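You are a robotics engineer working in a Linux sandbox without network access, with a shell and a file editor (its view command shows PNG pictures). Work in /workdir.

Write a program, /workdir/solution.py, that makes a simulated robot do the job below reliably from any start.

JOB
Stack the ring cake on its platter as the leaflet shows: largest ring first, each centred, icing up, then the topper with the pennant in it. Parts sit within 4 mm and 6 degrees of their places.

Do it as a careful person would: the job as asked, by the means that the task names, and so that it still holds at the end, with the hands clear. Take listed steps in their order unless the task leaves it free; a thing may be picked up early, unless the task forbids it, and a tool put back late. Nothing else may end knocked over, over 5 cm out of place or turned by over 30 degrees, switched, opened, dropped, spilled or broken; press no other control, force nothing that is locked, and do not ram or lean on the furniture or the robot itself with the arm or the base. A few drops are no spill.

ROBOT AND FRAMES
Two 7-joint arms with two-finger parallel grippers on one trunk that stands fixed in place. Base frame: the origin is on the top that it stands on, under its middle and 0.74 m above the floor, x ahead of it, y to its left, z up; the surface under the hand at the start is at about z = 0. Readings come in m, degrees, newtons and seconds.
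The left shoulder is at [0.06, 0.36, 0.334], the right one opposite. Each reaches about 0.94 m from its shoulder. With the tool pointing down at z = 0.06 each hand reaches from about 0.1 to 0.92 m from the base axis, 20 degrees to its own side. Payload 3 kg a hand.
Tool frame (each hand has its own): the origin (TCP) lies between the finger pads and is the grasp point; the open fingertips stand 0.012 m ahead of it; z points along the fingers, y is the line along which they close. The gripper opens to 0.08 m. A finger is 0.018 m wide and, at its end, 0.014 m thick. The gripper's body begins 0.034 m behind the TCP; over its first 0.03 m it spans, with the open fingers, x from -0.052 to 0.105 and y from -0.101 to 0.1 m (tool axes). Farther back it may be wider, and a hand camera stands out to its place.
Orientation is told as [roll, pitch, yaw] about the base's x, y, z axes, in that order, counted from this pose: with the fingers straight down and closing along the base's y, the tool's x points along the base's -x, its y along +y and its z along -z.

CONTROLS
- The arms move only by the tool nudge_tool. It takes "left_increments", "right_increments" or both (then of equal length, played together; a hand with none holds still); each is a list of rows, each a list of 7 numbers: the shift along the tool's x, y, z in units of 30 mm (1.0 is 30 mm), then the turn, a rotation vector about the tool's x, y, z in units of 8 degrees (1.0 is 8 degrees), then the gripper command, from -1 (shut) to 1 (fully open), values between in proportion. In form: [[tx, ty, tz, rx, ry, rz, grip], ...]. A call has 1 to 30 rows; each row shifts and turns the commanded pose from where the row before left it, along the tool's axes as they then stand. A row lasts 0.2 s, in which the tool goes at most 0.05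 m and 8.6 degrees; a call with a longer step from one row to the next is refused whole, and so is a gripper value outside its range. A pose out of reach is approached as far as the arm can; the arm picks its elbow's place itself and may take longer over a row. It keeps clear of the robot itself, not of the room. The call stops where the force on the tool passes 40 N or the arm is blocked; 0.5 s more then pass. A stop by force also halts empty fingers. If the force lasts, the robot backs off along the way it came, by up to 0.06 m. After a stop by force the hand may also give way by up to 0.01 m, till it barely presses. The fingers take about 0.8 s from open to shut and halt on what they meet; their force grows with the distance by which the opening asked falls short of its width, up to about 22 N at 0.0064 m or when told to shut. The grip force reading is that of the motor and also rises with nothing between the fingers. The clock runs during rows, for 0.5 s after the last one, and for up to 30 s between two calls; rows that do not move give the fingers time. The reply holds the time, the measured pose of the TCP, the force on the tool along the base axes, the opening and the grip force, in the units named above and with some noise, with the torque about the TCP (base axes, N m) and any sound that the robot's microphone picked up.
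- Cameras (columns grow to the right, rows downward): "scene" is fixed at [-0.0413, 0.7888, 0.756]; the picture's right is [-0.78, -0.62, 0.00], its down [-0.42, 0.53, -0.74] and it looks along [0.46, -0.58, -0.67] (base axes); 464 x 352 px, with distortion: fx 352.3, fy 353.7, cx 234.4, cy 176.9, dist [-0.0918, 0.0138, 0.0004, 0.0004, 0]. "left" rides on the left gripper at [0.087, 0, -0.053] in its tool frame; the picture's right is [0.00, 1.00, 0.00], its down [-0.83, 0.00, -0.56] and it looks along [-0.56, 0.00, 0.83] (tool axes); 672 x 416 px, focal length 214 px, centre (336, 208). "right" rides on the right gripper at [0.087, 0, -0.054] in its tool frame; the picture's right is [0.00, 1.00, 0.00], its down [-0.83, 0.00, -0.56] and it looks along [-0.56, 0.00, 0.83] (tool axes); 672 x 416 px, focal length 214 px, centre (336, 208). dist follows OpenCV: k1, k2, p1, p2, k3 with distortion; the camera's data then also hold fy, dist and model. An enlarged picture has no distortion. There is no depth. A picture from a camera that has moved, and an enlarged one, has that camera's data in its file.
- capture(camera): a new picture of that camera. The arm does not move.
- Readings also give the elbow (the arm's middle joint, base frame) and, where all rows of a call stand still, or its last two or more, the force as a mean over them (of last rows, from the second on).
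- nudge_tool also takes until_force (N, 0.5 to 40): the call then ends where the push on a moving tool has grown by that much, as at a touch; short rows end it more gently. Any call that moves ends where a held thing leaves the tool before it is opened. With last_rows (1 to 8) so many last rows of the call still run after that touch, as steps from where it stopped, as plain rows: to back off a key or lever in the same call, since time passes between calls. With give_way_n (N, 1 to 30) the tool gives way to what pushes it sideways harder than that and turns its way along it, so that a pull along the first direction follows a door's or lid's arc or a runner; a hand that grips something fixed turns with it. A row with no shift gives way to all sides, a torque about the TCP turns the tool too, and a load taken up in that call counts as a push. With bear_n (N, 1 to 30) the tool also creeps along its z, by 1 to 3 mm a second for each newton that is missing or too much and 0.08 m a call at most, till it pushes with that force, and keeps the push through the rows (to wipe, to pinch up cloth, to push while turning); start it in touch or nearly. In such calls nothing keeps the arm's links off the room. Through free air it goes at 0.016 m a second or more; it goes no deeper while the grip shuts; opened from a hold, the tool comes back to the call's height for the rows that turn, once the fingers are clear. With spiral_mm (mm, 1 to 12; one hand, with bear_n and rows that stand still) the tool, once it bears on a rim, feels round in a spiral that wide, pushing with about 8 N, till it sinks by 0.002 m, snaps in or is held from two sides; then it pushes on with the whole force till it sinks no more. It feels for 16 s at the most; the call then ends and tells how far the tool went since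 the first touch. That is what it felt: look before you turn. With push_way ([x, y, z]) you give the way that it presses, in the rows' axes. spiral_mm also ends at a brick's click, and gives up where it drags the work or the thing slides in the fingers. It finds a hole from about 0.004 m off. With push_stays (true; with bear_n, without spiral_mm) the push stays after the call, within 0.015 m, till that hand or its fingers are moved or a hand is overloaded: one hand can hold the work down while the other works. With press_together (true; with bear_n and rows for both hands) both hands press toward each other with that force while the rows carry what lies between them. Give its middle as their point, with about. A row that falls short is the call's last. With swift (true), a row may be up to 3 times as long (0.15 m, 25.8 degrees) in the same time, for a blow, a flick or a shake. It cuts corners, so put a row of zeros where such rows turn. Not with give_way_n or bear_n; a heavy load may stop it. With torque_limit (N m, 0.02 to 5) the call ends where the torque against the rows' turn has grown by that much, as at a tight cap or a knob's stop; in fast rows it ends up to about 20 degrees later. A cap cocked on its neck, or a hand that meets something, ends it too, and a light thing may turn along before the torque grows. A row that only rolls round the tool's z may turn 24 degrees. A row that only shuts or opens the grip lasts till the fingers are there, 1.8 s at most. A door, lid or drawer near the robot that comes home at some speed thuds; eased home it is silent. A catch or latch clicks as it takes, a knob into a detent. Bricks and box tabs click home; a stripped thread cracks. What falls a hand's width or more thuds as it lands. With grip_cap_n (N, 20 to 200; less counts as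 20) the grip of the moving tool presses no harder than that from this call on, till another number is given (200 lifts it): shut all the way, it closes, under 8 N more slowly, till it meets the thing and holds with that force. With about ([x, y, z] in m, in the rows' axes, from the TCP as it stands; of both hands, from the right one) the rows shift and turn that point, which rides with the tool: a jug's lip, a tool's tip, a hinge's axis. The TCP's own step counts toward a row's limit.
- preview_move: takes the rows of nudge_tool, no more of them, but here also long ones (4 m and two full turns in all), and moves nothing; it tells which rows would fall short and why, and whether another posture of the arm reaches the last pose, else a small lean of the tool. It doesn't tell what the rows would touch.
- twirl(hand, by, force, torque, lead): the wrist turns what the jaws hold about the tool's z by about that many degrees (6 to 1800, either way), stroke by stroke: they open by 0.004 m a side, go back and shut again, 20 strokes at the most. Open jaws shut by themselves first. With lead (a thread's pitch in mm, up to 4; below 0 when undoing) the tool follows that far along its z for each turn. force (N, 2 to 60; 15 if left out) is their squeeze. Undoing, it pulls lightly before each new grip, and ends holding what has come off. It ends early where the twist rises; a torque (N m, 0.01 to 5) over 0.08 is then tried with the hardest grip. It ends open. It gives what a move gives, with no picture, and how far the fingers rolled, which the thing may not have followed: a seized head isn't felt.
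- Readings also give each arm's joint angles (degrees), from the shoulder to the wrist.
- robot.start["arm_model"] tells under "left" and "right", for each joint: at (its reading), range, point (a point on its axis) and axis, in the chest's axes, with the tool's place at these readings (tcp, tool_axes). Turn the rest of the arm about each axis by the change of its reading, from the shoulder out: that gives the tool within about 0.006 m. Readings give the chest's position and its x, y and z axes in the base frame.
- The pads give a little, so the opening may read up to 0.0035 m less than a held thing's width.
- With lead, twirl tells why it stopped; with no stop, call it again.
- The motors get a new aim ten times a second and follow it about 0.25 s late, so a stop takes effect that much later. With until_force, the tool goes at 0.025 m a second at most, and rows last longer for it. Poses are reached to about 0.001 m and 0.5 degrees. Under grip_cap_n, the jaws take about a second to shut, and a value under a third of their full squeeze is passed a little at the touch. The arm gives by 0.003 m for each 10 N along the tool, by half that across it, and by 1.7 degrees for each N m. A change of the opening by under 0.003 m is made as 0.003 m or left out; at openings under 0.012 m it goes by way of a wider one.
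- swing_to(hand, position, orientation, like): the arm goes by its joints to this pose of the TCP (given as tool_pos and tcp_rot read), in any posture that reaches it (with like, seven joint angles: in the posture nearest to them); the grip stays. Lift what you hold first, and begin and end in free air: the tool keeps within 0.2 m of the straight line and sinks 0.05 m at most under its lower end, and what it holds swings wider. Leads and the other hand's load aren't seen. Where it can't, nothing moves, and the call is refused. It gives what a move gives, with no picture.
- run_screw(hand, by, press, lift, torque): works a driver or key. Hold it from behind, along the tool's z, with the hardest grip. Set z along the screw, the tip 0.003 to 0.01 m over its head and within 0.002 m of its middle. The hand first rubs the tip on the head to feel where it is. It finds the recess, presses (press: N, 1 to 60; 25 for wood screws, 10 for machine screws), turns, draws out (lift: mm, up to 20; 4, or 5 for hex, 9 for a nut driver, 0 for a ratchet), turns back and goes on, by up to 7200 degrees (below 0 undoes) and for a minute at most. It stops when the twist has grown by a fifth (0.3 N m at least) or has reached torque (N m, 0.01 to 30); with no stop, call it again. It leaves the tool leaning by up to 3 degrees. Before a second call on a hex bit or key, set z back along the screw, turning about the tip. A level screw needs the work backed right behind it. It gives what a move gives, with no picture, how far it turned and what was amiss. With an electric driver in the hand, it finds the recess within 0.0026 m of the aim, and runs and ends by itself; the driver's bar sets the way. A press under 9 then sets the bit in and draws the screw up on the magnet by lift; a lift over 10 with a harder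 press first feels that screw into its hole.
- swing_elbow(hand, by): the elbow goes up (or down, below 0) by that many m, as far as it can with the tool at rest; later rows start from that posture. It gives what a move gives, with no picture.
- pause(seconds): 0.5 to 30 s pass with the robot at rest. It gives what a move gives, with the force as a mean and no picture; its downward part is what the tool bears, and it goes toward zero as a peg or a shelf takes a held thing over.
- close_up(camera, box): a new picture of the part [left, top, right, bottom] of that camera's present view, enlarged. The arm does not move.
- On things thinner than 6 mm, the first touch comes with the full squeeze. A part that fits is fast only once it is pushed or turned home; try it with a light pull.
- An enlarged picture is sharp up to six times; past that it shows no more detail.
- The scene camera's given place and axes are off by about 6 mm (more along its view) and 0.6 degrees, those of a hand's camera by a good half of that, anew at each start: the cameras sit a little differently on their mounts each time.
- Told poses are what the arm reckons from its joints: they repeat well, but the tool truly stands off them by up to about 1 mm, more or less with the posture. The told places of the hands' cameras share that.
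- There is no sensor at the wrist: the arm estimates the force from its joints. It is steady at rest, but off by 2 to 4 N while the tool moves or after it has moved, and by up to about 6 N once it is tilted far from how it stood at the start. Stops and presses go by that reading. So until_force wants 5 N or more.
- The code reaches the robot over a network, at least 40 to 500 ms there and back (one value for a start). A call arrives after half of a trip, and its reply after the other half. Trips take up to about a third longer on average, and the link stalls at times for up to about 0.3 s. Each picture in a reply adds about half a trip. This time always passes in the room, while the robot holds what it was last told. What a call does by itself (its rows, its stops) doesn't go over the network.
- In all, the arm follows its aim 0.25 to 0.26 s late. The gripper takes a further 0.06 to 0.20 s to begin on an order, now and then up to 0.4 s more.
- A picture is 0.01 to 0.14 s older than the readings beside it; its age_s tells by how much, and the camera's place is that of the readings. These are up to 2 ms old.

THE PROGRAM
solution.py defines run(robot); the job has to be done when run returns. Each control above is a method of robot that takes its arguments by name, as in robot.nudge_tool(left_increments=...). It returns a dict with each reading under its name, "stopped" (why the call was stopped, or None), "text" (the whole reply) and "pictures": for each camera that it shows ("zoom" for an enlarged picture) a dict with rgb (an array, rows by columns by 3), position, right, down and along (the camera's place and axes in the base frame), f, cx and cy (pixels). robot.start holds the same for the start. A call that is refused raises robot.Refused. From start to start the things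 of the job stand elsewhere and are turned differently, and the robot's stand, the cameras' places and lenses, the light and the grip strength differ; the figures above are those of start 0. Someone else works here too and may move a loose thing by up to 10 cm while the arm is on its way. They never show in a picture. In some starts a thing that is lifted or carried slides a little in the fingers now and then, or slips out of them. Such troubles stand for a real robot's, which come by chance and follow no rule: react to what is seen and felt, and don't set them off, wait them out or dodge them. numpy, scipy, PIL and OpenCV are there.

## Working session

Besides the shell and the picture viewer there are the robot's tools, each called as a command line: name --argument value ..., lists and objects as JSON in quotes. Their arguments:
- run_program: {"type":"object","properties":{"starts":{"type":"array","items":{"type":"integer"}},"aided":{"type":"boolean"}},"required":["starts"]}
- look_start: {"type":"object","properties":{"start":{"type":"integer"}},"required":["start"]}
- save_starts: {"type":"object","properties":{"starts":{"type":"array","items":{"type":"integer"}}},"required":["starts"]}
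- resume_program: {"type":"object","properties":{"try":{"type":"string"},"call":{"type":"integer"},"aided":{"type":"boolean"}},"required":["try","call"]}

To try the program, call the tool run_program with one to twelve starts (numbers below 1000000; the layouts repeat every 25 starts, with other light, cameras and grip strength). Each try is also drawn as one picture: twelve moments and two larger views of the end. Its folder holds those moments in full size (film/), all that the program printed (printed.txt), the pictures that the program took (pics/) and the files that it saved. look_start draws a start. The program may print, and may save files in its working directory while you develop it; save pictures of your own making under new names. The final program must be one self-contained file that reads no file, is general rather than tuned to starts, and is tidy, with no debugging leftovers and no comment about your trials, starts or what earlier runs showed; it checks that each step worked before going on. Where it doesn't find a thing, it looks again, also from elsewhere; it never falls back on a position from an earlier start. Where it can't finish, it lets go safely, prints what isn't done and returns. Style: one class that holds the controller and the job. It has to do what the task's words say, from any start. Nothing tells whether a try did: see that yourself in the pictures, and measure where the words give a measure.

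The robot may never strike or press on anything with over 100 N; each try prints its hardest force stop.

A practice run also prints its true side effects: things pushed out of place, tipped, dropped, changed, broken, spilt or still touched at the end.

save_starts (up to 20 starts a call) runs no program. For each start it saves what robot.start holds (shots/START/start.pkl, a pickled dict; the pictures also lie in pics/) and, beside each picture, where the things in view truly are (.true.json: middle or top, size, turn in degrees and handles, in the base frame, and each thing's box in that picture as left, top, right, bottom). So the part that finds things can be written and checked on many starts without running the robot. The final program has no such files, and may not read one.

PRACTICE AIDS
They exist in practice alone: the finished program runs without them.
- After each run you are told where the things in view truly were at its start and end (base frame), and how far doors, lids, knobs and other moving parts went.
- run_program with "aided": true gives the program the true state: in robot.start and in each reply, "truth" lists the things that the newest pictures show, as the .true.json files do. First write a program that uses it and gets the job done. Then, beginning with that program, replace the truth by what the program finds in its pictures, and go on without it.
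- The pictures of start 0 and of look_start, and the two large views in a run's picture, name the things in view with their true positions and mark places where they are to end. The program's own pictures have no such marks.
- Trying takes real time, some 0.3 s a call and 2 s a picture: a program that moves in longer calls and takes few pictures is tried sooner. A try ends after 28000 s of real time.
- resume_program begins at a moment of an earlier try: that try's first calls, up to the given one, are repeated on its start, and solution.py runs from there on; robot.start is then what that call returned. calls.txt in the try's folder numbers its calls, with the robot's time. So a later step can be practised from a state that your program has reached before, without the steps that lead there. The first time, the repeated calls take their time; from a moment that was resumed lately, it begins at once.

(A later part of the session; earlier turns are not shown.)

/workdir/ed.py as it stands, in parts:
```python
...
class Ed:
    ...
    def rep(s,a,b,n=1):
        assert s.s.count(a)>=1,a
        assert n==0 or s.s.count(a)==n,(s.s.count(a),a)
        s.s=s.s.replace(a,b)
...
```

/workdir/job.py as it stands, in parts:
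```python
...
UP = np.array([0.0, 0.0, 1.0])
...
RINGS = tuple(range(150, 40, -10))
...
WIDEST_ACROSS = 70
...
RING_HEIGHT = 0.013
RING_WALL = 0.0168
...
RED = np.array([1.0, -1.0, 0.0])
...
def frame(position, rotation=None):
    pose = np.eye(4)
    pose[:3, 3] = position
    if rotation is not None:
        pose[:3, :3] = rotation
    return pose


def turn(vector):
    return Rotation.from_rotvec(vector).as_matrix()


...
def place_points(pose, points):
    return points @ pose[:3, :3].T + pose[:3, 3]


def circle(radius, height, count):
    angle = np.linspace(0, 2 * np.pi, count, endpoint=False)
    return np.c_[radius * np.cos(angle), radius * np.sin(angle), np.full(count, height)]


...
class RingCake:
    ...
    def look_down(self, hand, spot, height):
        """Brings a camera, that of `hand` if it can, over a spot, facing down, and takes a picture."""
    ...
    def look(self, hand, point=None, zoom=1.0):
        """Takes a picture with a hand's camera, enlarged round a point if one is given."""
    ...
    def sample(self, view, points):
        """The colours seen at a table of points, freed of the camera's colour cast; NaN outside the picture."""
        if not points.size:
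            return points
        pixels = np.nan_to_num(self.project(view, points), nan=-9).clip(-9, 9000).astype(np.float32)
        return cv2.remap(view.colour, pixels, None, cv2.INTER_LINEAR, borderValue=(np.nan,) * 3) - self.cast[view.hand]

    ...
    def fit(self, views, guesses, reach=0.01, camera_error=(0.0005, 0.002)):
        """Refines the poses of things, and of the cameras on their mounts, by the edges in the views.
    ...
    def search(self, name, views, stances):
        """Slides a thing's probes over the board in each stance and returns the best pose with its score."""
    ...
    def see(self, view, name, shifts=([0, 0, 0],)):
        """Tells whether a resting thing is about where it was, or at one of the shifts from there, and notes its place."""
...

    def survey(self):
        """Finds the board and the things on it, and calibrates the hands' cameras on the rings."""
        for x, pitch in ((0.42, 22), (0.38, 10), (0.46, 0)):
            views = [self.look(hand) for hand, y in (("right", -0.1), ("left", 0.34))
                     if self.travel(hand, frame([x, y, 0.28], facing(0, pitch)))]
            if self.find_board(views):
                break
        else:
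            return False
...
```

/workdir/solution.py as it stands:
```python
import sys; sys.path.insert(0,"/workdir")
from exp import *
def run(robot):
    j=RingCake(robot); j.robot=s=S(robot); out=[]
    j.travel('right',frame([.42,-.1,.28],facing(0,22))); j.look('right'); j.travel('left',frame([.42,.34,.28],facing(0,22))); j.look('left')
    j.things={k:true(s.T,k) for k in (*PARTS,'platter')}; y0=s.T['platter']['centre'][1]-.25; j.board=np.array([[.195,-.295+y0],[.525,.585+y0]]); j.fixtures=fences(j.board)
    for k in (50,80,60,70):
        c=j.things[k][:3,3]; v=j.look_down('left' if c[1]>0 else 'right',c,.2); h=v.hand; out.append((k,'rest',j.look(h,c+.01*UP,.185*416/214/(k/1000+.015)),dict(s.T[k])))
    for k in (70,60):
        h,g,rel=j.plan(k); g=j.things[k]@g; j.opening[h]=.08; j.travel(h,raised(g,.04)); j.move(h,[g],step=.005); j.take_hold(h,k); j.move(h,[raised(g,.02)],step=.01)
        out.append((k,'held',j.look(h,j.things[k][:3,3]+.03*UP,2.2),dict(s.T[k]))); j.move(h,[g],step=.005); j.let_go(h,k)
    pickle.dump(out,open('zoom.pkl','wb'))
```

```bash
cd /workdir; sed -n 800,1200p job.py
```

```text
                twist = 0 if sideways(release) else abs(drop_roll - pick_roll)
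                if twist > 150 or (name in RINGS and name <= WIDEST_STAGGERED and (drop_yaw - yaw) % 30):
                    continue
                if name == "pennant" and yaw % 180 != 90 * upright(pose):
                    continue
                score = pick_score + drop_score - twist / 150 - abs(pick_roll - roll) / 500 - effort
                score += 0.5 * (name == "pennant" and drop_yaw == yaw)
                if score > best_score:
                    best, best_score = (hand, self.grasp(name, yaw, pitch), release), score
        return best

    def plan_detour(self, name):
        """Chooses how to bring a fallen part to the open middle of the board, turned handily for the next grip.

        A part that is pinched askew swings square to the jaws, and needs room for that. A topper that stands
        on its head is set down at a slant, so that it comes to lie.
        """
        best, best_score, pose, balls = None, -np.inf, self.things[name], self.obstacles(name)
        heading, inverted = np.degrees(np.arctan2(pose[1, 2], pose[0, 2])), pose[2, 2] < -0.8
        if name == "topper":
            heights, back, period, pitches = (0.0105,), 0.003, 90, (0, -12) if inverted else (0, -12, 12, 25)
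        else:
            heights, back, period, pitches = (0.044, 0.028, 0.012), 0.01, 180, (0, -6, 6)
        for hand, yaw, pitch, height in product(HANDS, range(0, 360, 10), pitches, heights):
            rotation = facing(heading + yaw, pitch)
            point = place_points(pose, height * UP) - (back + FINGER_HALF * abs(rotation[2, 0])) * rotation[:, 2]
            grasp = frame(point, rotation)
            grip = np.linalg.inv(pose) @ grasp
            ease = min(self.ease(hand, grasp), self.ease(hand, raised(grasp, 0.05)))
            if ease <= 0 or self.wide_enough(name, grip) > 0.08:
                continue
            boxes = self.hand_boxes(self.wide_enough(name, grip))
            room = min(self.clearance(raised(grasp, z), boxes, balls) for z in (0, 0.03, 0.07))
            askew = 0 if inverted else (yaw / period + 0.5) % 1 - 0.5
            squared = frame(point, turn(np.radians(askew * period) * UP)) @ frame(-point) @ pose
            loaded = self.hand_boxes(0, (name, np.linalg.inv(grasp) @ squared))
            room = min(room, self.clearance(grasp, loaded, balls) + 0.002)
            for aside in range(-80, 81, 40) if room > 0.001 else ():
                release = frame([*self.board.mean(0) + [0, -0.15], point[2]], facing(85 + aside + yaw, 44 if inverted else pitch))
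                score = ease + self.ease(hand, release) + 3 * min(room / 0.008, 1) - 4 * abs(askew)
                score += 20 * height - abs(pitch) / 30 - abs(aside) / 100
                if self.ease(hand, release) > 0 and score > best_score:
                    best, best_score = (hand, grip, release), score
        return best

    def plan_sweep(self, name):
        """Chooses a hand and a level stroke of its shut fingertips that pushes a part into the open."""
        best, best_score, pose = None, -np.inf, self.things[name]
        middle = place_points(pose, (0.042 if name == "pennant" else 0.01) * UP)
        boxes, balls, others = self.hand_boxes(0), self.obstacles(), self.obstacles(name)
        offsets = sorted(np.arange(-0.027, 0.028, 0.003), key=abs)
        for heading, yaw, pitch in product(range(0, 360, 10), range(0, 360, 90), (0, -16)):
            way, aside = facing(heading).T[:2]
            rotation = facing(heading + yaw, pitch)
            tip = np.r_[middle[:2], BOARD_HEIGHT + FINGER_HALF * abs(rotation[2, 0])]
            for offset in offsets:
                stroke = [frame(tip + along * way + offset * aside - TIP_AHEAD * rotation[:, 2], rotation)
                          for along in np.linspace(-0.065, 0.035, 5)]
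                if all(self.clearance(place, boxes, others) > 0.002 for place in stroke) and all(
                        self.clearance(raised(stroke[0], z), boxes, balls) > 0.002 for z in (0, 0.03, 0.07)):
                    break
            else:
                continue
            pushed = self.hand_boxes(0, (name, np.linalg.inv(stroke[1]) @ pose))
            freed = min(self.clearance(place, pushed, others) for place in stroke[3:])
            for hand in HANDS:
                ease = min(self.ease(hand, stroke[0]), self.ease(hand, stroke[-1]))
                score = ease + min(freed / 0.01, 1) - 200 * abs(offset) - 3 * way @ pose[:3, 2] * (name == "pennant")
                score -= 10 * np.linalg.norm(stroke[-1][:2, 3] - self.board.mean(0))
                if ease > 0 and freed > -0.002 and score > best_score:
                    best, best_score = (hand, stroke[0], 0.1 * way), score
        return best

    # ------------------------------------------------------------------ handling

    def take_hold(self, hand, name):
        """Closes the fingers on a thing, or spreads them in a large ring, and tells whether they met it."""
        hold = self.grip_plan(name)[1]
        if name not in RINGS:
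            return self.set_opening(hand, hold)[0] > hold + 0.003
        if name <= WIDEST_ACROSS:
            self.set_opening(hand, hold)
            for _ in range(4):  # on a soft ring the fingers overshoot before they come to rest
                width, force = self.set_opening(hand, hold)
                if width > hold - 0.002 and force > 0.6:
                    return True
            return force > 0.6
        for asked in (hold, min(hold + 0.0031, 0.08)):
            if asked - self.set_opening(hand, asked)[0] > 0.001:
                return True
        return False

    def let_go(self, hand, name):
        """Frees the fingers and draws the hand back."""
        if self.held[hand]:
            self.things[name] = self.tool(hand) @ self.held[hand][1]
        self.held[hand] = None
        free, width = self.grip_plan(name)[0], self.readings[hand + "_gripper_width"]
        self.set_opening(hand, free if name in RINGS else max(free, min(width + 0.015, 0.06)))
        way = -self.aim[hand][:3, 2] if sideways(self.aim[hand]) else UP
        self.move(hand, [frame(0.04 * way) @ self.aim[hand]], step=0.015)

    def lower(self, hand, path, step=0.002):
        """Lowers the hand gently. Returns by how much it fell short, as when it touched something."""
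        self.move(hand, path, step=step, until_force=5)
        return self.aim[hand][2, 3] - path[-1][2, 3]

    def see_held(self, hand):
        """Returns the pose of the held ring or topper in the tool's frame, or None if it is not seen there."""
        name, held = self.held[hand]
        pose = self.tool(hand) @ held
        view = self.look(hand, place_points(pose, 0.015 * UP), 2.5) if name == "topper" else self.look(hand)
        squeeze = np.eye(4)
        if name in RINGS and name <= WIDEST_ACROSS:
            squeeze[:3, :3] += (view.opening * 1000 / name - 1) * np.outer(held[1, :3], held[1, :3])
        fits = [self.fit([view], {name: (raised(pose, -slide) @ squeeze, (0.002, give, 0.03))}, 0.005)
                for slide, give in ((0, 0), (0.005, 0.003), (0.011, 0.003))]
        shares = np.array([fit[1][name] for fit in fits])
        best = np.argmax(shares + [0.08, 0, 0])
        seen = np.linalg.inv(view.tool) @ fits[best][0][name] @ np.linalg.inv(squeeze)
        slide = np.linalg.norm((seen - held)[:3, 3])
        if shares[best] < 0.4 or slide > 0.014:
            return None
        return seen if shares[best] > 0.75 or (shares[best] > 0.6 and slide > 0.003) else held

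    def check_hold(self, hand):
        """Tells whether the hand still has its load, by touch and by sight, and notes how it lies in the fingers."""
        name, held = self.held[hand]
        felt = self.feels_hold(hand)
        seen = self.see_held(hand) if name != "pennant" else None
        if felt or (seen is not None and seen is not held):
            self.held[hand] = (name, held if seen is None else seen)
            return True
        self.upset = True
        self.let_go(hand, name)
        return False

    def pick(self, hand, name, grip):
        """Takes a thing, after two more looks at it on the way down. Fails if it has moved or isn't held well."""
        self.opening[hand] = self.wide_enough(name, grip)
        guide = "platter" if name in self.stack else name
        for height in (0.075, 0.03):
            before = self.things[name]
            above = raised(before @ grip, height)
            if not (self.travel(hand, above) if height > 0.05 else self.move(hand, [above])):
                return False
            view = self.look(hand, place_points(before, 0.035 * UP), 2) if guide in ("topper", "pennant") else self.look(hand)
            if not self.see(view, guide) or np.linalg.norm((self.things[name] - before)[:3, 3]) > 0.006:
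                return False
        grasp = self.things[name] @ grip
        self.move(hand, [raised(grasp, 0.024)], settle=0)
        if name == "pennant" and not upright(self.things[name]):
            short = self.lower(hand, [raised(grasp, 0.004), raised(grasp, -0.004)], 0.0015) - 0.008
            self.move(hand, [raised(self.aim[hand], -0.0007)])
        else:
            short = self.lower(hand, [grasp], 0.003)
        if short > 0.002 or not self.take_hold(hand, name):
            self.let_go(hand, name)
            return False
        held = np.linalg.inv(self.tool(hand)) @ self.things[name]
        held[1, 3] = 0  # the fingers centre what they hold
        self.held[hand] = (name, held)
        if name in self.stack:
            self.stack.remove(name)
        self.move(hand, [raised(grasp, 0.03)], step=0.012)
        if self.check_hold(hand) and name in RINGS and np.linalg.norm((self.held[hand][1] - held)[:3, 3]) > 0.004:
            self.set_down(hand, grasp)
        return self.held[hand] is not None

    def set_down(self, hand, release):
        """Sets the load down on what lies below the given pose of the hand."""
        name = self.held[hand][0]
        above = raised(release, 0.03)
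        if self.swing(hand, above) if sideways(self.aim[hand]) else self.cross(hand, above):
            self.lower(hand, [raised(release, 0.001)])
        self.let_go(hand, name)

    def sweep(self, hand, start, stroke):
        """Feels for the board with shut fingers and strokes gently along it, just clear of it."""
        self.opening[hand] = 0
        if self.travel(hand, raised(start, 0.07)) and self.lower(hand, [raised(start, 0.004)], 0.004) < 0.002:
            self.lower(hand, [raised(start, -0.003)], 0.001)
            self.move(hand, [raised(self.aim[hand], 0.0015)])
            self.move(hand, [frame(stroke) @ self.aim[hand]], step=0.004, until_force=7)
        self.move(hand, [raised(self.aim[hand], 0.05)])

    def over_seat(self, hand, rotation, gap):
        """The pose of the hand in which what it holds stands upright, that far above its seat."""
        name, held = self.held[hand]
        rotation = turn(np.cross(rotation @ held[:3, 2], UP)) @ rotation
        return frame(self.seat(name)[:3, 3] + gap * UP - rotation @ held[:3, 3], rotation)

    def carry(self, hand, rotation):
        """Brings the load over its seat, and looks from there whether the platter is still where it was."""
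        name = self.held[hand][0]
        gap = {"topper": PEG_LENGTH, "pennant": SOCKET_DEPTH + 0.006}.get(name, 0) + 0.014
        for _ in range(4):
            goal, before = self.over_seat(hand, rotation, gap), self.things["platter"]
            route = self.swing if sideways(goal) else self.cross
            if not route(hand, goal) or (name == "topper" and not self.check_hold(hand)):
                return False
            if not sideways(goal) and not self.see(self.look(hand), "platter"):
                self.move(hand, [raised(goal, 0.08)])
                if not self.spot("platter", [self.look(hand)]):
                    return False
            elif np.linalg.norm(self.things["platter"] - before) < 0.004:
                return self.feels_hold(hand)
        return False

    def put(self, hand, rotation):
        """Lowers a ring or the topper onto its seat and lets go once it is down."""
        name = self.held[hand][0]
        gaps = (PEG_LENGTH + 0.006, 0.0012) if name == "topper" else (0.008, 0.0023 if name > WIDEST_STAGGERED else 0.0033)
        path = [self.over_seat(hand, rotation, gap) for gap in gaps]
        if self.lower(hand, path, 0.003) > 0.002:
            self.move(hand, [raised(path[0], 0.008)])
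            return False
        self.let_go(hand, name)
        return True

    def sight_pennant(self, hand, guesses):
        """Measures the pennant against the topper with the cameras of both hands."""
        point = self.things["topper"][:3, 3] + 0.06 * UP
        views = [self.look(hand, point + 0.015 * UP, 1.3 if sideways(self.aim[hand]) else 2),
                 self.look(OTHER[hand], point, 3.5)]
        topper = self.fit(views, {"topper": (self.things["topper"], (0.003, 0.002, 0.02))}, 0.005)[0]["topper"]
        fits = [self.fit(views, {"topper": (topper, (0.002, 0.002, 0.02)), "pennant": (guess, (0.002, 0.002, 0.04))}, 0.002)
                for guess in guesses]
        poses, share, _ = max(fits, key=lambda fit: fit[1]["pennant"])
        if min(share.values()) < 0.5:
            return None
        self.things["topper"] = poses["topper"]
        return poses["pennant"]

    def insert(self, hand, rotation):
        """Guides the pennant's foot into the topper while the other hand's camera watches from the side."""
        watcher, turned = OTHER[hand], facing(135 * SIDE[hand], -37)
        eye = self.things["topper"][:3, 3] + 0.04 * UP - 0.26 * turned @ [-0.56, 0, 0.83]
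        self.working.add(watcher)
        if not self.cross(watcher, frame(eye - turned @ CAMERA, turned)):
            return False
        aside = np.cross(rotation[:, 1], UP)
        offsets = [y * aside - z * UP for y in (0, -0.003, 0.003) for z in np.arange(-0.003, 0.016, 0.003)]
        for attempt in range(6):
            pose = self.sight_pennant(hand, [frame(offset) @ self.tool(hand) @ self.held[hand][1] for offset in offsets])
            if pose is None or not self.feels_hold(hand):
                return False
            self.held[hand] = ("pennant", np.linalg.inv(self.tool(hand)) @ pose)
            miss = pose[:3, 3] - place_points(self.things["topper"], TOPPER_HEIGHT * UP)
            if miss[2] < 0.005 and np.hypot(*miss[:2]) < 0.0006 + 0.0002 * attempt:
                break
            lag = (self.aim[hand] - self.tool(hand))[:3, 3] * [1, 1, 0] * (miss[2] < 0.005)
            self.move(hand, [frame(lag) @ self.over_seat(hand, rotation, SOCKET_DEPTH + gap) for gap in (0.01, 0.003)], step=0.003)
            offsets = [-z * UP for z in np.arange(0, 0.01, 0.003)]
        else:
            return False
        if self.lower(hand, [raised(self.aim[hand], 0.002 - SOCKET_DEPTH - miss[2])]) > 0.008:
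            self.move(hand, [self.over_seat(hand, rotation, SOCKET_DEPTH + 0.02)], step=0.01)
            return False
        self.let_go(hand, "pennant")
        return True

    # ------------------------------------------------------------------ the job

    def see_seated(self, name):
        """Looks for a part on top of the cake, and notes its pose if it is there."""
        seat = self.seat(name)
        if name == "pennant":
            guess = frame(seat[:3, 3], self.things[name][:3, :3])
            pose = self.sight_pennant(self.hand, [guess]) if len(self.working) == 2 else None
            self.things[name] = guess if pose is None else pose
            return pose is not None
        self.things[name] = seat
        view = self.look_down(self.hand, seat[:3, 3], max(0.3, seat[2, 3] + 0.2))
        shifts = np.vstack([[0, 0, 0], circle(0.015, 0, 8), circle(0.03, 0, 12)])
        return bool(view) and self.see(view, "platter") and self.see(view, name, shifts if name in RINGS else shifts[:1])

    def check(self, name):
        """Finds a part anew, on the cake if it was last over it, and tells whether it sits in its place."""
        if self.off_centre(self.things[name]) < OVER_CAKE:
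            if name not in self.stack:
                self.stack.append(name)
            if self.see_seated(name):
                pose, seat = self.things[name], self.seat(name)
                centre = seat if name == "pennant" else self.things["platter"]
                level = pose[2, 2] > np.cos(np.radians(5)) and abs(pose[2, 3] - seat[2, 3]) < 0.003
                return level and np.hypot(*(pose - centre)[:2, 3]) < 0.003
            self.stack.remove(name)
        if not self.find(name):
            del self.things[name]
        return False

    def install(self, name, hand, grip, release):
        """Takes a part and brings it to its seat or to a spot on the board; what can't be placed is put back."""
        if not self.pick(hand, name, grip):
            return
        if self.off_centre(release @ np.linalg.inv(grip)) > OVER_CAKE:
            self.upset = name in RINGS
            self.set_down(hand, release)
            return
        for _ in range(3):
            deliver = self.insert if name == "pennant" else self.put
            if (self.carry(hand, release[:3, :3]) and deliver(hand, release[:3, :3])) or not self.held[hand]:
                return
            if not self.feels_hold(hand) and not self.check_hold(hand):
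                return
            if OTHER[hand] in self.working:
                self.park(OTHER[hand])
        self.set_down(hand, self.things[name] @ grip)
        self.find("platter")
        self.upset = True

    def attempt(self, name):
        """Does the next thing that brings a part nearer to its seat."""
        pose = self.things[name]
        plan = self.plan(name) or (not upright(pose) and name not in RINGS and self.plan_detour(name))
        if plan:
            self.install(name, *plan)
        elif name not in self.stack and (name in RINGS or not upright(pose)):
            plan = self.plan_sweep(name)
            if plan:
                self.sweep(*plan)

    def build(self):
        """Installs the parts in their order, stepping back if one has been upset. Returns how many are in place."""
        done, attempts = 0, dict.fromkeys(PARTS, 0)
        while done < len(PARTS):
            name = PARTS[done]
            attempts[name] += 1
            if attempts[name] > 10 or not (name in self.things or self.find(name)):
                break
            self.upset = False
            self.attempt(name)
            if self.check(name):
                done += 1
            elif self.upset and done and name not in self.stack and not self.check(PARTS[done - 1]):
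                done -= 1
        return done

    def run(self):
        done = self.build() if self.survey() else 0
        for hand in sorted(self.working):
            self.park(hand)
        left = [f"ring of {name} mm" if name in RINGS else name for name in PARTS[done:]]
        print("Not in place: " + ", ".join(left) if left else "The cake is stacked, with topper and pennant.")


def run(robot):
    RingCake(robot).run()
```

```bash
cd /workdir; cat t34.py; echo ------; cat dev.py; echo -----; cat crop.py; echo ----; cat ed.py; echo ---; cat rep.sh; echo ---; cat stub_resume.py
```

```text
from crop import *
import glob
def profile(j,v,name,pose,upper,w=RED,lo=4,hi=24,band=(-.002,.0035),EXP=.5):
    mid=name/2000-RING_WALL/2; rr=upper/2000-RING_WALL/2+np.linspace(*band,16)
    P=np.stack([circle(r,.0075+np.sqrt(max(.0055**2-max(abs(r-mid)-.0027,0)**2,0)),360) for r in rr])+pose[:3,3]
    g=j.sample(v,P)@w; g=g.reshape(4,4,-1).mean(1); F=np.fft.rfft(np.nan_to_num(g-np.nanmean(g,1,keepdims=True)),axis=1); k=np.arange(F.shape[1]); F*=((k>=lo)&(k<=hi))*k**EXP
    return F/np.linalg.norm(F)
def match(A,B):
    c=np.fft.irfft((A*B.conj()).sum(0))*180; i=c.argmax(); far=np.abs((np.arange(360)-i+180)%360-180)>15; return i,c[i],c[far].max()
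if __name__=='__main__':
    Z=pickle.load(open(sorted(glob.glob('runs/046*/zoom.pkl'))[-1],'rb')); j=RingCake(SimpleNamespace(start=pickle.load(open('shots/32/start.pkl','rb')))); D={}
    for k,t,v,T in Z[:4]:
        v.opening=.08; P,sh,_=j.fit([v],{k:(true({'T':{k:T}},k),(.01,.003,0))},.01); D[k]=(v,P[k],T['yaw'])
    for nm,w in (('RED',RED),('WARM',WARM),('LIGHT',LIGHT)):
      for band in ((-.002,.0035),(0,.003),(-.001,.003)):
       for lo in (3,5):
        out=[]
        for a,b in ((70,80),(60,70),(50,60)):
            i,c,c2=match(*[profile(j,D[k][0],k,D[k][1],a,w,lo,band=band) for k in (a,b)]); out.append('%4d %.2f/%.2f'%((i-(D[a][2]-D[b][2])+180)%360-180,c,c2))
        print(nm,band,lo,' | '.join(out))
------
import sys,pickle,time; sys.path.insert(0,'/workdir')
from job import *
def key(t):
    k=t['name'].split()[-1]
    return k
class Spy:
    """logs every call; keeps the truth"""
    def __init__(s,robot):
        s.r=robot; s.start=robot.start; s.Refused=robot.Refused; s.log=[]; s.T={}; s.tag=''; s.held=None; s.time=0; s.last=robot.start; s.upd('start',robot.start,{})
    def upd(s,m,r,kw):
        if 'time' in r: s.time=r['time']; s.last=r
        for t in r.get('truth',[]):
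            k=key(t)
            if k=='ring': k=int(round(max(t['size'])*100)*10)
            if k in s.T and k!=s.held and k not in('t-shirt',) and np.linalg.norm(np.subtract(t['centre'],s.T[k]['centre']))>.0025: print('   MOVED',k,s.T[k]['centre'],t['centre'],'tilt',t.get('tilt'),m,s.time,'L',s.last['left_tool_pos'],'R',s.last['right_tool_pos'])
            s.T[k]=t
        if r.get('stopped') or r.get('heard') or 'out of reach' in r.get('text',''): print('   !',s.time,m,str(r.get('stopped'))[:110],r.get('heard'),[l[:200] for l in r.get('text','').split('\n') if 'out of reach' in l][:1] or '')
        s.log.append(dict(m=m,hand=kw.get('camera'),tag=s.tag,r={k:v for k,v in r.items() if k not in('text','truth','pictures')},pictures=r.get('pictures'),T=dict(s.T),held=s.held,last={k:v for k,v in s.last.items() if k.startswith(('left','right','time'))}))
    def __getattr__(s,m):
        f=getattr(s.r,m)
        def call(**kw):
            try: r=f(**kw)
            except s.Refused as e: print('   REFUSED',m,kw if m=='swing_to' else '',e); raise
            s.upd(m,r,kw); return r
        return call

def true(T,k):
    t=T[k]; c=np.array(t['centre'],float); f,tp=t['foot_top_z']
    if k in RINGS: c[2]-=.0066
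    elif k=='platter': c[2]=tp
    elif k=='topper': c[2]=tp-.031
    else: c+=[0,.0185,0]; c[2]=f
    return frame(c)
mm=lambda v:','.join('%.1f'%x for x in np.asarray(v)*1000)
brief=lambda t:t and '%s tilt %s yaw %s'%(t['centre'],t['tilt'],t['yaw'])
class Dev(RingCake):
    """the real program, with a log of what it believes against the truth"""
    inject={}; count=None; rng=None; lifted=False
    def err(s,k,pose):
        if k not in s.robot.T: return '?'
        if s.robot.T[k]['tilt']>8 or pose[2,2]<.99: return 'FALLEN mid %s tilt %.0f head %.0f | %s'%(place_points(pose,np.array({'topper':[0,0,.0105],'pennant':[0,-.0185,.0425]}.get(k,[0,0,.0065]))).round(3).tolist(),np.degrees(np.arccos(min(1,pose[2,2]))),np.degrees(np.arctan2(pose[1,2],pose[0,2])),brief(s.robot.T[k]))
        return mm((pose-true(s.robot.T,k))[:3,3])
    def look(s,hand,point=None,zoom=1.0):
        s.robot.tag=' '.join([sys._getframe(2 if sys._getframe(1).f_code.co_name in('<listcomp>','look_down') else 1).f_code.co_name,str(getattr(s,'now',''))]); v=super().look(hand,point,zoom); s.robot.log[-1]['state']=dict(things=dict(s.things),stack=list(s.stack),held=dict(s.held),mount=dict(s.mount),board=s.board,fixtures=s.fixtures,opening=dict(s.opening),working=set(s.working)); s.robot.tag=''; return v
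    def nudge(s,h,rows,**o):
        if s.count is not None and s.held[h] and 'until_force' not in o:
            if s.count<len(rows):
                rows=[list(r) for r in rows[:s.count+1]]+[[0.]*7]; s.count=None; g=rows[0][6]
                for r in rows[-2:]: r[6]=min(1,g+.5)
                super().nudge(h,rows); print('   INJECT',s.held[h][0],s.readings[h+'_tool_pos'],'call',len(s.robot.log)-1); super().nudge(h,[[0.]*6+[g]]*2); return 'the held thing left the tool'
            s.count-=len(rows)
        return super().nudge(h,rows,**o)
    def pick(s,h,name,grip):
        s.count=None; ok=super().pick(h,name,grip)
        if ok and s.inject.get(name,0)>s.rng.random(): s.count=int(s.rng.integers(0,17)); s.inject={**s.inject,name:s.inject[name]/4}
        return ok
    def fit(s,*a,**k):
        r=super().fit(*a,**k); s.share=r[1]; s.best=max(getattr(s,'best',0),min(r[1].values())); return r
    def survey(s):
        ok=super().survey(); print('survey',ok,s.board.round(3).tolist(),s.robot.time,' '.join('%s:%s'%(k,s.err(k,p)) for k,p in s.things.items())); return ok
    def plan_detour(s,name): return s.plan(name,True)
    def plan(s,name,detour=False):
        s.now=name; r=super().plan_detour(name) if detour else super().plan(name)
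        f=lambda T:(T[:3,3].round(3).tolist(),round(np.degrees(np.arctan2(-T[0,1],T[1,1]))),round(np.degrees(np.arccos(min(1,-T[2,2])))))
        print('DETOUR' if detour else 'PLAN',name,r and (r[0],f(s.things[name]@r[1]),f(r[2])),s.robot.time,len(s.robot.log)-1); return r
    def see(s,view,name,*a):
        s.best=0; ok=super().see(view,name,*a); print('   see',name,'%.2f'%s.best,s.err(name,s.things[name]),'' if ok else 'FAIL'); return ok
    def spot(s,name,views,ways=None):
        s.best=0; ok=super().spot(name,views,ways)
        if len(views)<4 or not ok: print('   SPOT',name,ok,'%.2f'%s.best,s.err(name,s.things[name]) if ok else brief(s.robot.T.get(name)),len(s.robot.log)-1)
        return ok
    def take_hold(s,h,name):
        s.robot.held=name; ok=super().take_hold(h,name); print('   grip',round(s.opening[h],4),s.readings[h+'_gripper_width'],s.readings[h+'_gripper_force'],'z',s.readings[h+'_tool_pos'][2],'' if ok else 'FAIL'); return ok
    def let_go(s,h,name):
        s.count=None; super().let_go(h,name); s.robot.held=None
    def lower(s,h,path,step=.002):
        r=super().lower(h,path,step)
        if r>.0005: print('   SHORT',mm([r]),s.readings[h+'_wrist_force'])
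        return r
    def see_held(s,h):
        s.best=0; name,old=s.held[h]; r=super().see_held(h)
        print('   held',name,'%.2f'%s.best,'UNSEEN %s'%brief(s.robot.T.get(name)) if r is None else 'd %s err %s tilt %.1f/%s'%(mm(s.tool(h)[:3,:3]@(r-old)[:3,3]),s.err(name,s.tool(h)@r),np.degrees(np.arccos(min(1,(s.tool(h)@r)[2,2]))),s.robot.T[name]['tilt']),s.readings[h+'_gripper_width'],s.readings[h+'_gripper_force']); return r
    def check_hold(s,h):
        name=s.held[h][0]; ok=super().check_hold(h)
        if not ok: print('   LOST',name,s.readings[h+'_tool_pos'],s.robot.time)
        return ok
    def sight_pennant(s,h,g):
        s.best=0; r=super().sight_pennant(h,g); print('   sight %.2f'%s.best,'FAIL' if r is None else (mm(r[:3,3]-place_points(s.things['topper'],.031*UP)),np.degrees(r[:2,2]).round(1).tolist(),s.err('topper',s.things['topper']))); return r
    def plan_sweep(s,name):
        r=super().plan_sweep(name); print('SWEEP',name,r and (r[0],r[1][:3,3].round(3).tolist(),r[2].round(3).tolist(),r[1][:3,2].round(2).tolist()),len(s.robot.log)-1); return r
    skip=()
    def attempt(s,name):
        if name not in s.skip: super().attempt(name)
    def check(s,name):
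        if name in s.skip: s.skip.remove(name); return True
        ok=super().check(name); T=s.robot.T; print('   check',name,'' if ok else 'FAIL',name in s.things and mm((s.things[name]-s.seat(name))[:3,3]),'true',mm((true(T,name)-true(T,'platter'))[:3,3]),T[name]['tilt'],s.robot.time); return ok
def resumed(spy,cases):
    import os,crop; here=os.getcwd(); os.chdir('/workdir')
    for run,i,name in cases:
        if abs(crop.LOG(run)[i]['last']['time']-spy.start['time'])<2: break
    else: print('NO CASE',spy.start['time'])
    L,j0,v=crop.restore(run,i); os.chdir(here); j=Dev.__new__(Dev); j.__dict__.update(j0.__dict__); j.robot=spy; spy.T={**L[i]['T'],**spy.T}
    j.readings={**L[i]['last'],**spy.start}; spy.last=j.readings; j.aim={h:j.tool(h) for h in HANDS}; j.hand=v.hand; j.skip=list(PARTS[:PARTS.index(name)])
    j.home=dict(next(e for e in L if 'state' in e and e['tag'].startswith('pick'))['state']['things']); j.survey=lambda:(j.check(name),True)[1]; return j
def run(robot,inject={},cases=None):
    sys.stdout=open('out.txt','w',buffering=1); spy=Spy(robot); j=resumed(spy,cases) if cases else Dev(spy); j.inject=inject; j.rng=np.random.default_rng(1 if cases else int(np.asarray(robot.start['pictures']['scene']['rgb']).sum()))
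    try: j.run()
    except Exception:
        import traceback; traceback.print_exc(file=sys.stdout)
    finally:
        try: spy.capture(camera='scene')
        except Exception: pass
        print('END',' '.join('%s:%s'%(k,','.join('%.0f'%x for x in (true(spy.T,k)-true(spy.T,'platter'))[:2,3]*1000)+('/%d'%spy.T[k]['tilt'] if spy.T[k]['tilt']>2 else '')) for k in PARTS if k in spy.T),spy.time)
        pickle.dump(spy.log,open('log.pkl','wb'))
-----
from off import *
def crop(run,i,k,half=.06,size=330,c=None):
    L=LOG(run); i=near(L,i); e=L[i]; p=list(e['pictures'].values())[0]; c=np.array(e['T'][k]['centre'] if c is None else c)-p['position']; z=c@p['along']; u=np.array([c@p['right'],c@p['down']])/z*p['f']+[p['cx'],p['cy']]
    w=int(p['f']/z*half); im=cv2.getRectSubPix(p['rgb'],(2*w,2*w),tuple(map(float,u))); im=cv2.resize(im,(size,size),interpolation=cv2.INTER_CUBIC)[...,::-1].copy(); cv2.putText(im,f'{run[-7:]} {i}',(2,12),0,.4,(0,255,255)); return im
def near(L,i):
    while 'state' not in L[i]: i-=1
    return i
_c={}
def LOG(run):
    if run not in _c: _c[run]=pickle.load(open(f'runs/{run}/log.pkl','rb'))
    return _c[run]
def restore(run,i):
    L=LOG(run); k=int(run.split('start')[1]); j=RingCake(SimpleNamespace(start=pickle.load(open(f'shots/{k%25}/start.pkl','rb'))))
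    i=near(L,i); st=L[i]['state']
    for a in('things','held','mount','opening'): setattr(j,a,dict(st[a]))
    j.stack=list(st['stack']); j.board=st['board']; j.fixtures=st['fixtures']; j.working=set(st['working'])
    g=j.ground(0); j.area=np.all(np.abs(g[..., :2] - j.board.mean(0)) < np.ptp(j.board, axis=0) / 2 + 0.02, axis=2)
    b=(j.board,j.area,j.fixtures); j.find_board([V(j,L,n) for n in [n for n,x in enumerate(L) if x['tag'].startswith('survey') and 'state' in x][:2]]); j.board,j.area,j.fixtures=b
    v=V(j,L,i); j.aim={h:j.tool(h) for h in HANDS}
    return L,j,v
if __name__=='__main__':
    sheet([crop('031_start19',403,'pennant',.08),crop('031_start21',327,'pennant',.08),crop('031_start21',335,'pennant',.08),crop('031_start16',221,70,.1),crop('031_start20',310,'topper',.05),crop('031_start21',327,'pennant',.08,c=[.508,.089,.009])],3)
----
import re
class Ed:
    def __init__(s,f='job.py'): s.f=f; s.s=open(f).read()
    def rep(s,a,b,n=1):
        assert s.s.count(a)>=1,a
        assert n==0 or s.s.count(a)==n,(s.s.count(a),a)
        s.s=s.s.replace(a,b)
    def method(s,name,new):
        m=re.search(r'^    def %s\(.*?(?=^    def |^    # ---|^\ndef run)'%name,s.s,re.S|re.M); assert m,name
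        s.s=s.s[:m.start()]+(new.strip('\n')+'\n\n' if new else '')+s.s[m.end():]
    def __enter__(s): return s
    def __exit__(s,t,*a):
        if t is None: open(s.f,'w').write(s.s)
---
for d in runs/$1_start*; do echo "== $d $(grep -E '^END' $d/out.txt | cut -c5-)"; grep -E "FAIL|LOST|INJECT|UNSEEN|DETOUR|SWEEP|SPOT|REFUSED|Not in|Error|would|blocked|None [0-9]" $d/out.txt | grep -v "^   !.*\(left the tool\|as was asked\)" | cut -c1-${2:-130} | head -${3:-10}; grep -E "^   held" $d/out.txt | awk '$4=="d"{split($5,a,","); if (a[3]<-2.5||a[1]*a[1]+a[2]*a[2]>6) print}' | cut -c1-80; done
---
import sys; sys.path.insert(0,'/workdir')
import dev
def run(robot): dev.run(robot,{},[('031_start21',327,'pennant'),('031_start20',310,'topper'),('031_start19',403,'pennant'),('031_start15',406,'pennant'),('031_start16',222,70)])
```

```bash
cd /workdir; cp job.py job_v5.py; cat > e.py <<'EOF'
from ed import Ed
with Ed() as e:
    e.rep('''    def survey(self):''','''    def browning(self, name, upper):
        """The spectrum of a ring's browning along the circle on which ring `upper` rests, or None if it isn't seen."""
        centre = self.things[name][:3, 3]
        view = self.look_down(self.hand, centre, centre[2] + 0.2)
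        if not view or not self.see(view, name):
            return None
        view = self.look(view.hand, place_points(self.things[name], RING_HEIGHT * UP), 360 / (name + 15))
        pose = self.fit([view], {name: (self.things[name], (0.002, 0, 0))}, 0.002)[0][name]
        radii = upper / 2000 - RING_WALL / 2 + np.linspace(0, 0.003, 16)
        rounded = np.maximum(np.abs(radii - name / 2000 + RING_WALL / 2) - 0.0027, 0)
        heights = RING_HEIGHT - 0.0055 + np.sqrt(0.0055 ** 2 - rounded ** 2)
        points = np.stack([place_points(pose, circle(*band, 360)) for band in zip(radii, heights)])
        bands = (self.sample(view, points) @ RED).reshape(4, 4, -1).mean(1)
        spectrum = np.fft.rfft(np.nan_to_num(bands - np.nanmean(bands)))[:, :25] * np.sqrt(np.arange(25))
        spectrum[:, :3] = 0
        return spectrum / np.linalg.norm(spectrum)

    def find_turn(self, name):
        """Notes how a ring is turned against the one that is to bear it, by the pattern of browning that they share."""
        lower, upper = self.browning(name + 10, name), self.browning(name, name)
        if lower is not None and upper is not None:
            match = 180 * np.fft.irfft(np.sum(upper * lower.conj(), axis=0), 360)
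            if match.max() > 0.55:
                self.things[name] = self.things[name] @ frame(0, turn(np.radians(match.argmax()) * UP))

    def survey(self):''')
    e.rep('''        pose = self.things[name]
        plan = self.plan(name) or''','''        if name in RINGS and name <= WIDEST_ACROSS and name not in self.stack:
            self.find_turn(name)
        pose = self.things[name]
        plan = self.plan(name) or''')
with Ed('dev.py') as e:
    e.rep('''    def plan_detour(s,name)''','''    def browning(s,name,upper):
        r=super().browning(name,upper); s.sp=getattr(s,'sp',[])[-1:]+[r]; return r
    def find_turn(s,name):
        super().find_turn(name); yaw=lambda k:np.degrees(np.arctan2(s.things[k][1,0],s.things[k][0,0])); T=s.robot.T
        if any(x is None for x in s.sp): print('   TURN',name,'FAIL',[x is None for x in s.sp]); return
        m=180*np.fft.irfft(np.sum(s.sp[1]*s.sp[0].conj(),0),360); i=m.argmax(); far=np.abs((np.arange(360)-i+180)%360-180)>15; mir=180*np.fft.irfft(np.sum(s.sp[1]*s.sp[0],0),360)
        print('   TURN',name,'%.2f/%.2f mirror %.2f'%(m[i],m[far].max(),mir.max()),'rel %.0f'%(yaw(name)-yaw(name+10)),'true',T[name]['yaw']-T[name+10]['yaw'],'err %.0f'%((yaw(name)-yaw(name+10)-T[name]['yaw']+T[name+10]['yaw']+180)%360-180))
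    def plan_detour(s,name)''')
EOF
python e.py; printf 'import sys; sys.path.insert(0,"/workdir")\nimport dev\ndef run(robot): dev.run(robot,{})\n' > solution.py
cat > t35.py <<'EOF'
import glob,re
# how often a dropped ring ended upside down
for f in sorted(glob.glob('runs/*/out.txt')):
    L=open(f).read().split('\n'); ev=[l for l in L if re.match(r'\s+(LOST|INJECT) \d+',l)]
    fl=sorted({(l.split()[1]) for l in L if l.startswith('   MOVED') and re.search(r'tilt (1[0-9][0-9]|9\d)',l) and l.split()[1].isdigit()})
    if ev or fl: print(f[5:-8],[' '.join(l.split()[:2]) for l in ev if 'LOST' in l],'FLIP' if fl else '',fl)
EOF
python t35.py
```

```text
017_start12 [] FLIP ['110']
039_start16 ['LOST 60', 'LOST 50']  []
039_start17 ['LOST 70', 'LOST 70', 'LOST 60', 'LOST 60', 'LOST 50']  []
039_start23 ['LOST 70', 'LOST 60', 'LOST 50']  []
039_start24 ['LOST 70']  []
039_start26 ['LOST 50']  []
039_start27 ['LOST 70', 'LOST 60', 'LOST 50']  []
043_start28 ['LOST 50']  []
043_start32 [] FLIP ['70']
```

run_program --starts '[32,52,40,26]' --aided true

```text
start 32: the program ran to its end; ended at 555 s after 381 calls; force stops 0; side effects: none; picture: runs/047_start32/film.png
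truly, at the start (base frame, m): almond cake ring middle [0.44, -0.205, 0.012], turned -90.0 degrees; almond cake ring middle [0.445, -0.025, 0.012], turned -90.0 degrees; almond cake ring middle [0.511, 0.494, 0.012], turned -79.0 degrees; almond cake ring middle [0.285, 0.055, 0.012], turned -90.0 degrees; almond cake ring middle [0.31, 0.435, 0.012], turned -90.0 degrees; almond cake ring middle [0.295, -0.09, 0.012], turned -90.0 degrees; almond cake ring middle [0.271, -0.213, 0.012], turned -117.0 degrees; almond cake ring middle [0.47, 0.12, 0.012], turned -90.0 degrees; almond cake ring middle [0.46, 0.348, 0.012], turned -172.0 degrees; almond cake ring middle [0.338, 0.576, 0.012], turned -93.0 degrees; almond cake ring middle [0.44, -0.205, 0.012], turned -90.0 degrees; striped cake topper middle [0.485, 0.275, 0.029], turned -90.0 degrees; cake pennant middle [0.485, 0.19, 0.046], turned -90.0 degrees; ring cake leaflet middle [0.63, 0.145, 0.133], turned -90.0 degrees; cake platter middle [0.3, 0.25, 0.015], turned -90.0 degrees; pastry board middle [0.36, 0.145, 0.013], turned -90.0 degrees
truly, at the end (base frame, m): almond cake ring middle [0.3, 0.252, 0.032], turned 10.0 degrees; almond cake ring middle [0.3, 0.251, 0.045], turned -65.0 degrees; almond cake ring middle [0.301, 0.249, 0.058], turned -120.0 degrees; almond cake ring middle [0.299, 0.25, 0.071], turned -85.0 degrees; almond cake ring middle [0.301, 0.249, 0.084], turned -130.0 degrees; almond cake ring middle [0.3, 0.252, 0.097], turned -75.0 degrees; almond cake ring middle [0.301, 0.251, 0.11], turned -97.0 degrees; almond cake ring middle [0.301, 0.251, 0.123], turned -75.0 degrees; almond cake ring middle [0.301, 0.249, 0.136], turned -180.0 degrees; almond cake ring middle [0.301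, 0.248, 0.149], turned -167.0 degrees; almond cake ring middle [0.3, 0.252, 0.162], turned -32.0 degrees; striped cake topper middle [0.301, 0.252, 0.178], turned -79.0 degrees; cake pennant middle [0.301, 0.232, 0.215], turned -90.0 degrees

start 52: the program ran to its end; ended at 643 s after 383 calls; force stops 0; side effects: none; picture: runs/047_start52/film.png
truly, at the start (base frame, m): almond cake ring middle [0.44, -0.205, 0.012], turned -90.0 degrees; almond cake ring middle [0.445, -0.025, 0.012], turned -90.0 degrees; almond cake ring middle [0.45, 0.495, 0.012], turned -90.0 degrees; almond cake ring middle [0.285, 0.055, 0.012], turned -90.0 degrees; almond cake ring middle [0.31, 0.435, 0.012], turned -90.0 degrees; almond cake ring middle [0.295, -0.09, 0.012], turned -90.0 degrees; almond cake ring middle [0.29, -0.225, 0.012], turned -90.0 degrees; almond cake ring middle [0.47, 0.12, 0.012], turned -90.0 degrees; almond cake ring middle [0.448, 0.346, 0.012], turned 7.0 degrees; almond cake ring middle [0.33, 0.548, 0.012], turned -90.0 degrees; almond cake ring middle [0.44, -0.205, 0.012], turned -90.0 degrees; striped cake topper middle [0.485, 0.275, 0.029], turned -90.0 degrees; cake pennant middle [0.485, 0.19, 0.046], turned -90.0 degrees; ring cake leaflet middle [0.63, 0.145, 0.133], turned -90.0 degrees; cake platter middle [0.3, 0.25, 0.015], turned -90.0 degrees; pastry board middle [0.36, 0.145, 0.013], turned -90.0 degrees
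truly, at the end (base frame, m): almond cake ring middle [0.299, 0.25, 0.032], turned 10.0 degrees; almond cake ring middle [0.3, 0.251, 0.045], turned -65.0 degrees; almond cake ring middle [0.301, 0.25, 0.058], turned -130.0 degrees; almond cake ring middle [0.299, 0.251, 0.071], turned -85.0 degrees; almond cake ring middle [0.3, 0.249, 0.084], turned -130.0 degrees; almond cake ring middle [0.299, 0.251, 0.097], turned -75.0 degrees; almond cake ring middle [0.3, 0.251, 0.11], turned -80.0 degrees; almond cake ring middle [0.3, 0.251, 0.123], turned -75.0 degrees; almond cake ring middle [0.301, 0.249, 0.136], turned 0.0 degrees; almond cake ring middle [0.301, 0.249, 0.149], turned -136.0 degrees; almond cake ring middle [0.3, 0.252, 0.162], turned -61.0 degrees; striped cake topper middle [0.299, 0.251, 0.178], turned -77.0 degrees; cake pennant middle [0.3, 0.231, 0.215], turned -89.0 degrees

start 40: the program ran to its end; ended at 487 s after 348 calls; force stops 0; side effects: none; picture: runs/047_start40/film.png
truly, at the start (base frame, m): almond cake ring middle [0.44, -0.255, 0.012], turned -90.0 degrees; almond cake ring middle [0.445, -0.075, 0.012], turned -90.0 degrees; almond cake ring middle [0.45, 0.445, 0.012], turned -90.0 degrees; almond cake ring middle [0.285, 0.005, 0.012], turned -90.0 degrees; almond cake ring middle [0.31, 0.385, 0.012], turned -90.0 degrees; almond cake ring middle [0.295, -0.14, 0.012], turned -90.0 degrees; almond cake ring middle [0.284, -0.264, 0.012], turned -111.0 degrees; almond cake ring middle [0.47, 0.07, 0.012], turned -90.0 degrees; almond cake ring middle [0.465, 0.31, 0.012], turned -90.0 degrees; almond cake ring middle [0.331, 0.525, 0.012], turned -61.0 degrees; almond cake ring middle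 [0.44, -0.255, 0.012], turned -90.0 degrees; striped cake topper middle [0.485, 0.225, 0.029], turned -90.0 degrees; cake pennant middle [0.485, 0.14, 0.046], turned -90.0 degrees; ring cake leaflet middle [0.63, 0.095, 0.133], turned -90.0 degrees; yellow t-shirt middle [0.356, -0.425, 0.045], its own corners (two of the hem, then the upper outer ends) [[0.354, -0.488, 0.007], [0.351, -0.436, 0.006], [0.452, -0.369, 0.006], [0.273, -0.474, 0.006]], the middle of its top edge [0.38, -0.372, 0.021], 16% lying open; washing trug middle [0.36, -0.427, 0.035], turned -90.0 degrees
truly, at the end (base frame, m): almond cake ring middle [0.301, 0.201, 0.032], turned -30.0 degrees; almond cake ring middle [0.3, 0.201, 0.045], turned -55.0 degrees; almond cake ring middle [0.3, 0.199, 0.058], turned -140.0 degrees; almond cake ring middle [0.3, 0.201, 0.071], turned -85.0 degrees; almond cake ring middle [0.301, 0.199, 0.084], turned -130.0 degrees; almond cake ring middle [0.299, 0.202, 0.097], turned -65.0 degrees; almond cake ring middle [0.3, 0.202, 0.11], turned -70.0 degrees; almond cake ring middle [0.301, 0.202, 0.123], turned -75.0 degrees; almond cake ring middle [0.3, 0.199, 0.136], turned -121.0 degrees; almond cake ring middle [0.3, 0.197, 0.149], turned -138.0 degrees; almond cake ring middle [0.299, 0.203, 0.162], turned -34.0 degrees; striped cake topper middle [0.3, 0.203, 0.178], turned -70.0 degrees; cake pennant middle [0.299, 0.182, 0.215], turned -90.0 degrees

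start 26: the program ran to its end; ended at 528 s after 352 calls; force stops 0; side effects: none; picture: runs/047_start26/film.png
truly, at the start (base frame, m): almond cake ring middle [0.44, -0.205, 0.012], turned -90.0 degrees; almond cake ring middle [0.445, -0.025, 0.012], turned -90.0 degrees; almond cake ring middle [0.45, 0.495, 0.012], turned -90.0 degrees; almond cake ring middle [0.285, 0.055, 0.012], turned -90.0 degrees; almond cake ring middle [0.31, 0.435, 0.012], turned -90.0 degrees; almond cake ring middle [0.295, -0.09, 0.012], turned -90.0 degrees; almond cake ring middle [0.274, -0.222, 0.012], turned 20.0 degrees; almond cake ring middle [0.47, 0.12, 0.012], turned -90.0 degrees; almond cake ring middle [0.446, 0.347, 0.012], turned -2.0 degrees; almond cake ring middle [0.33, 0.548, 0.012], turned -90.0 degrees; almond cake ring middle [0.44, -0.205, 0.012], turned -90.0 degrees; striped cake topper middle [0.485, 0.275, 0.029], turned -90.0 degrees; cake pennant middle [0.485, 0.19, 0.046], turned -90.0 degrees; ring cake leaflet middle [0.63, 0.145, 0.133], turned -90.0 degrees; pastry board middle [0.36, 0.145, 0.013], turned -90.0 degrees; cake platter middle [0.3, 0.25, 0.015], turned -90.0 degrees
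truly, at the end (base frame, m): almond cake ring middle [0.301, 0.25, 0.032], turned 10.0 degrees; almond cake ring middle [0.301, 0.25, 0.045], turned -65.0 degrees; almond cake ring middle [0.3, 0.25, 0.058], turned -130.0 degrees; almond cake ring middle [0.3, 0.251, 0.071], turned -85.0 degrees; almond cake ring middle [0.301, 0.249, 0.084], turned -130.0 degrees; almond cake ring middle [0.3, 0.251, 0.097], turned -75.0 degrees; almond cake ring middle [0.3, 0.252, 0.11], turned 39.0 degrees; almond cake ring middle [0.301, 0.251, 0.123], turned -75.0 degrees; almond cake ring middle [0.301, 0.249, 0.136], turned -30.0 degrees; almond cake ring middle [0.301, 0.249, 0.149], turned -136.0 degrees; almond cake ring middle [0.301, 0.251, 0.162], turned -32.0 degrees; striped cake topper middle [0.301, 0.251, 0.178], turned -72.0 degrees; cake pennant middle [0.3, 0.231, 0.215], turned -92.0 degrees
```

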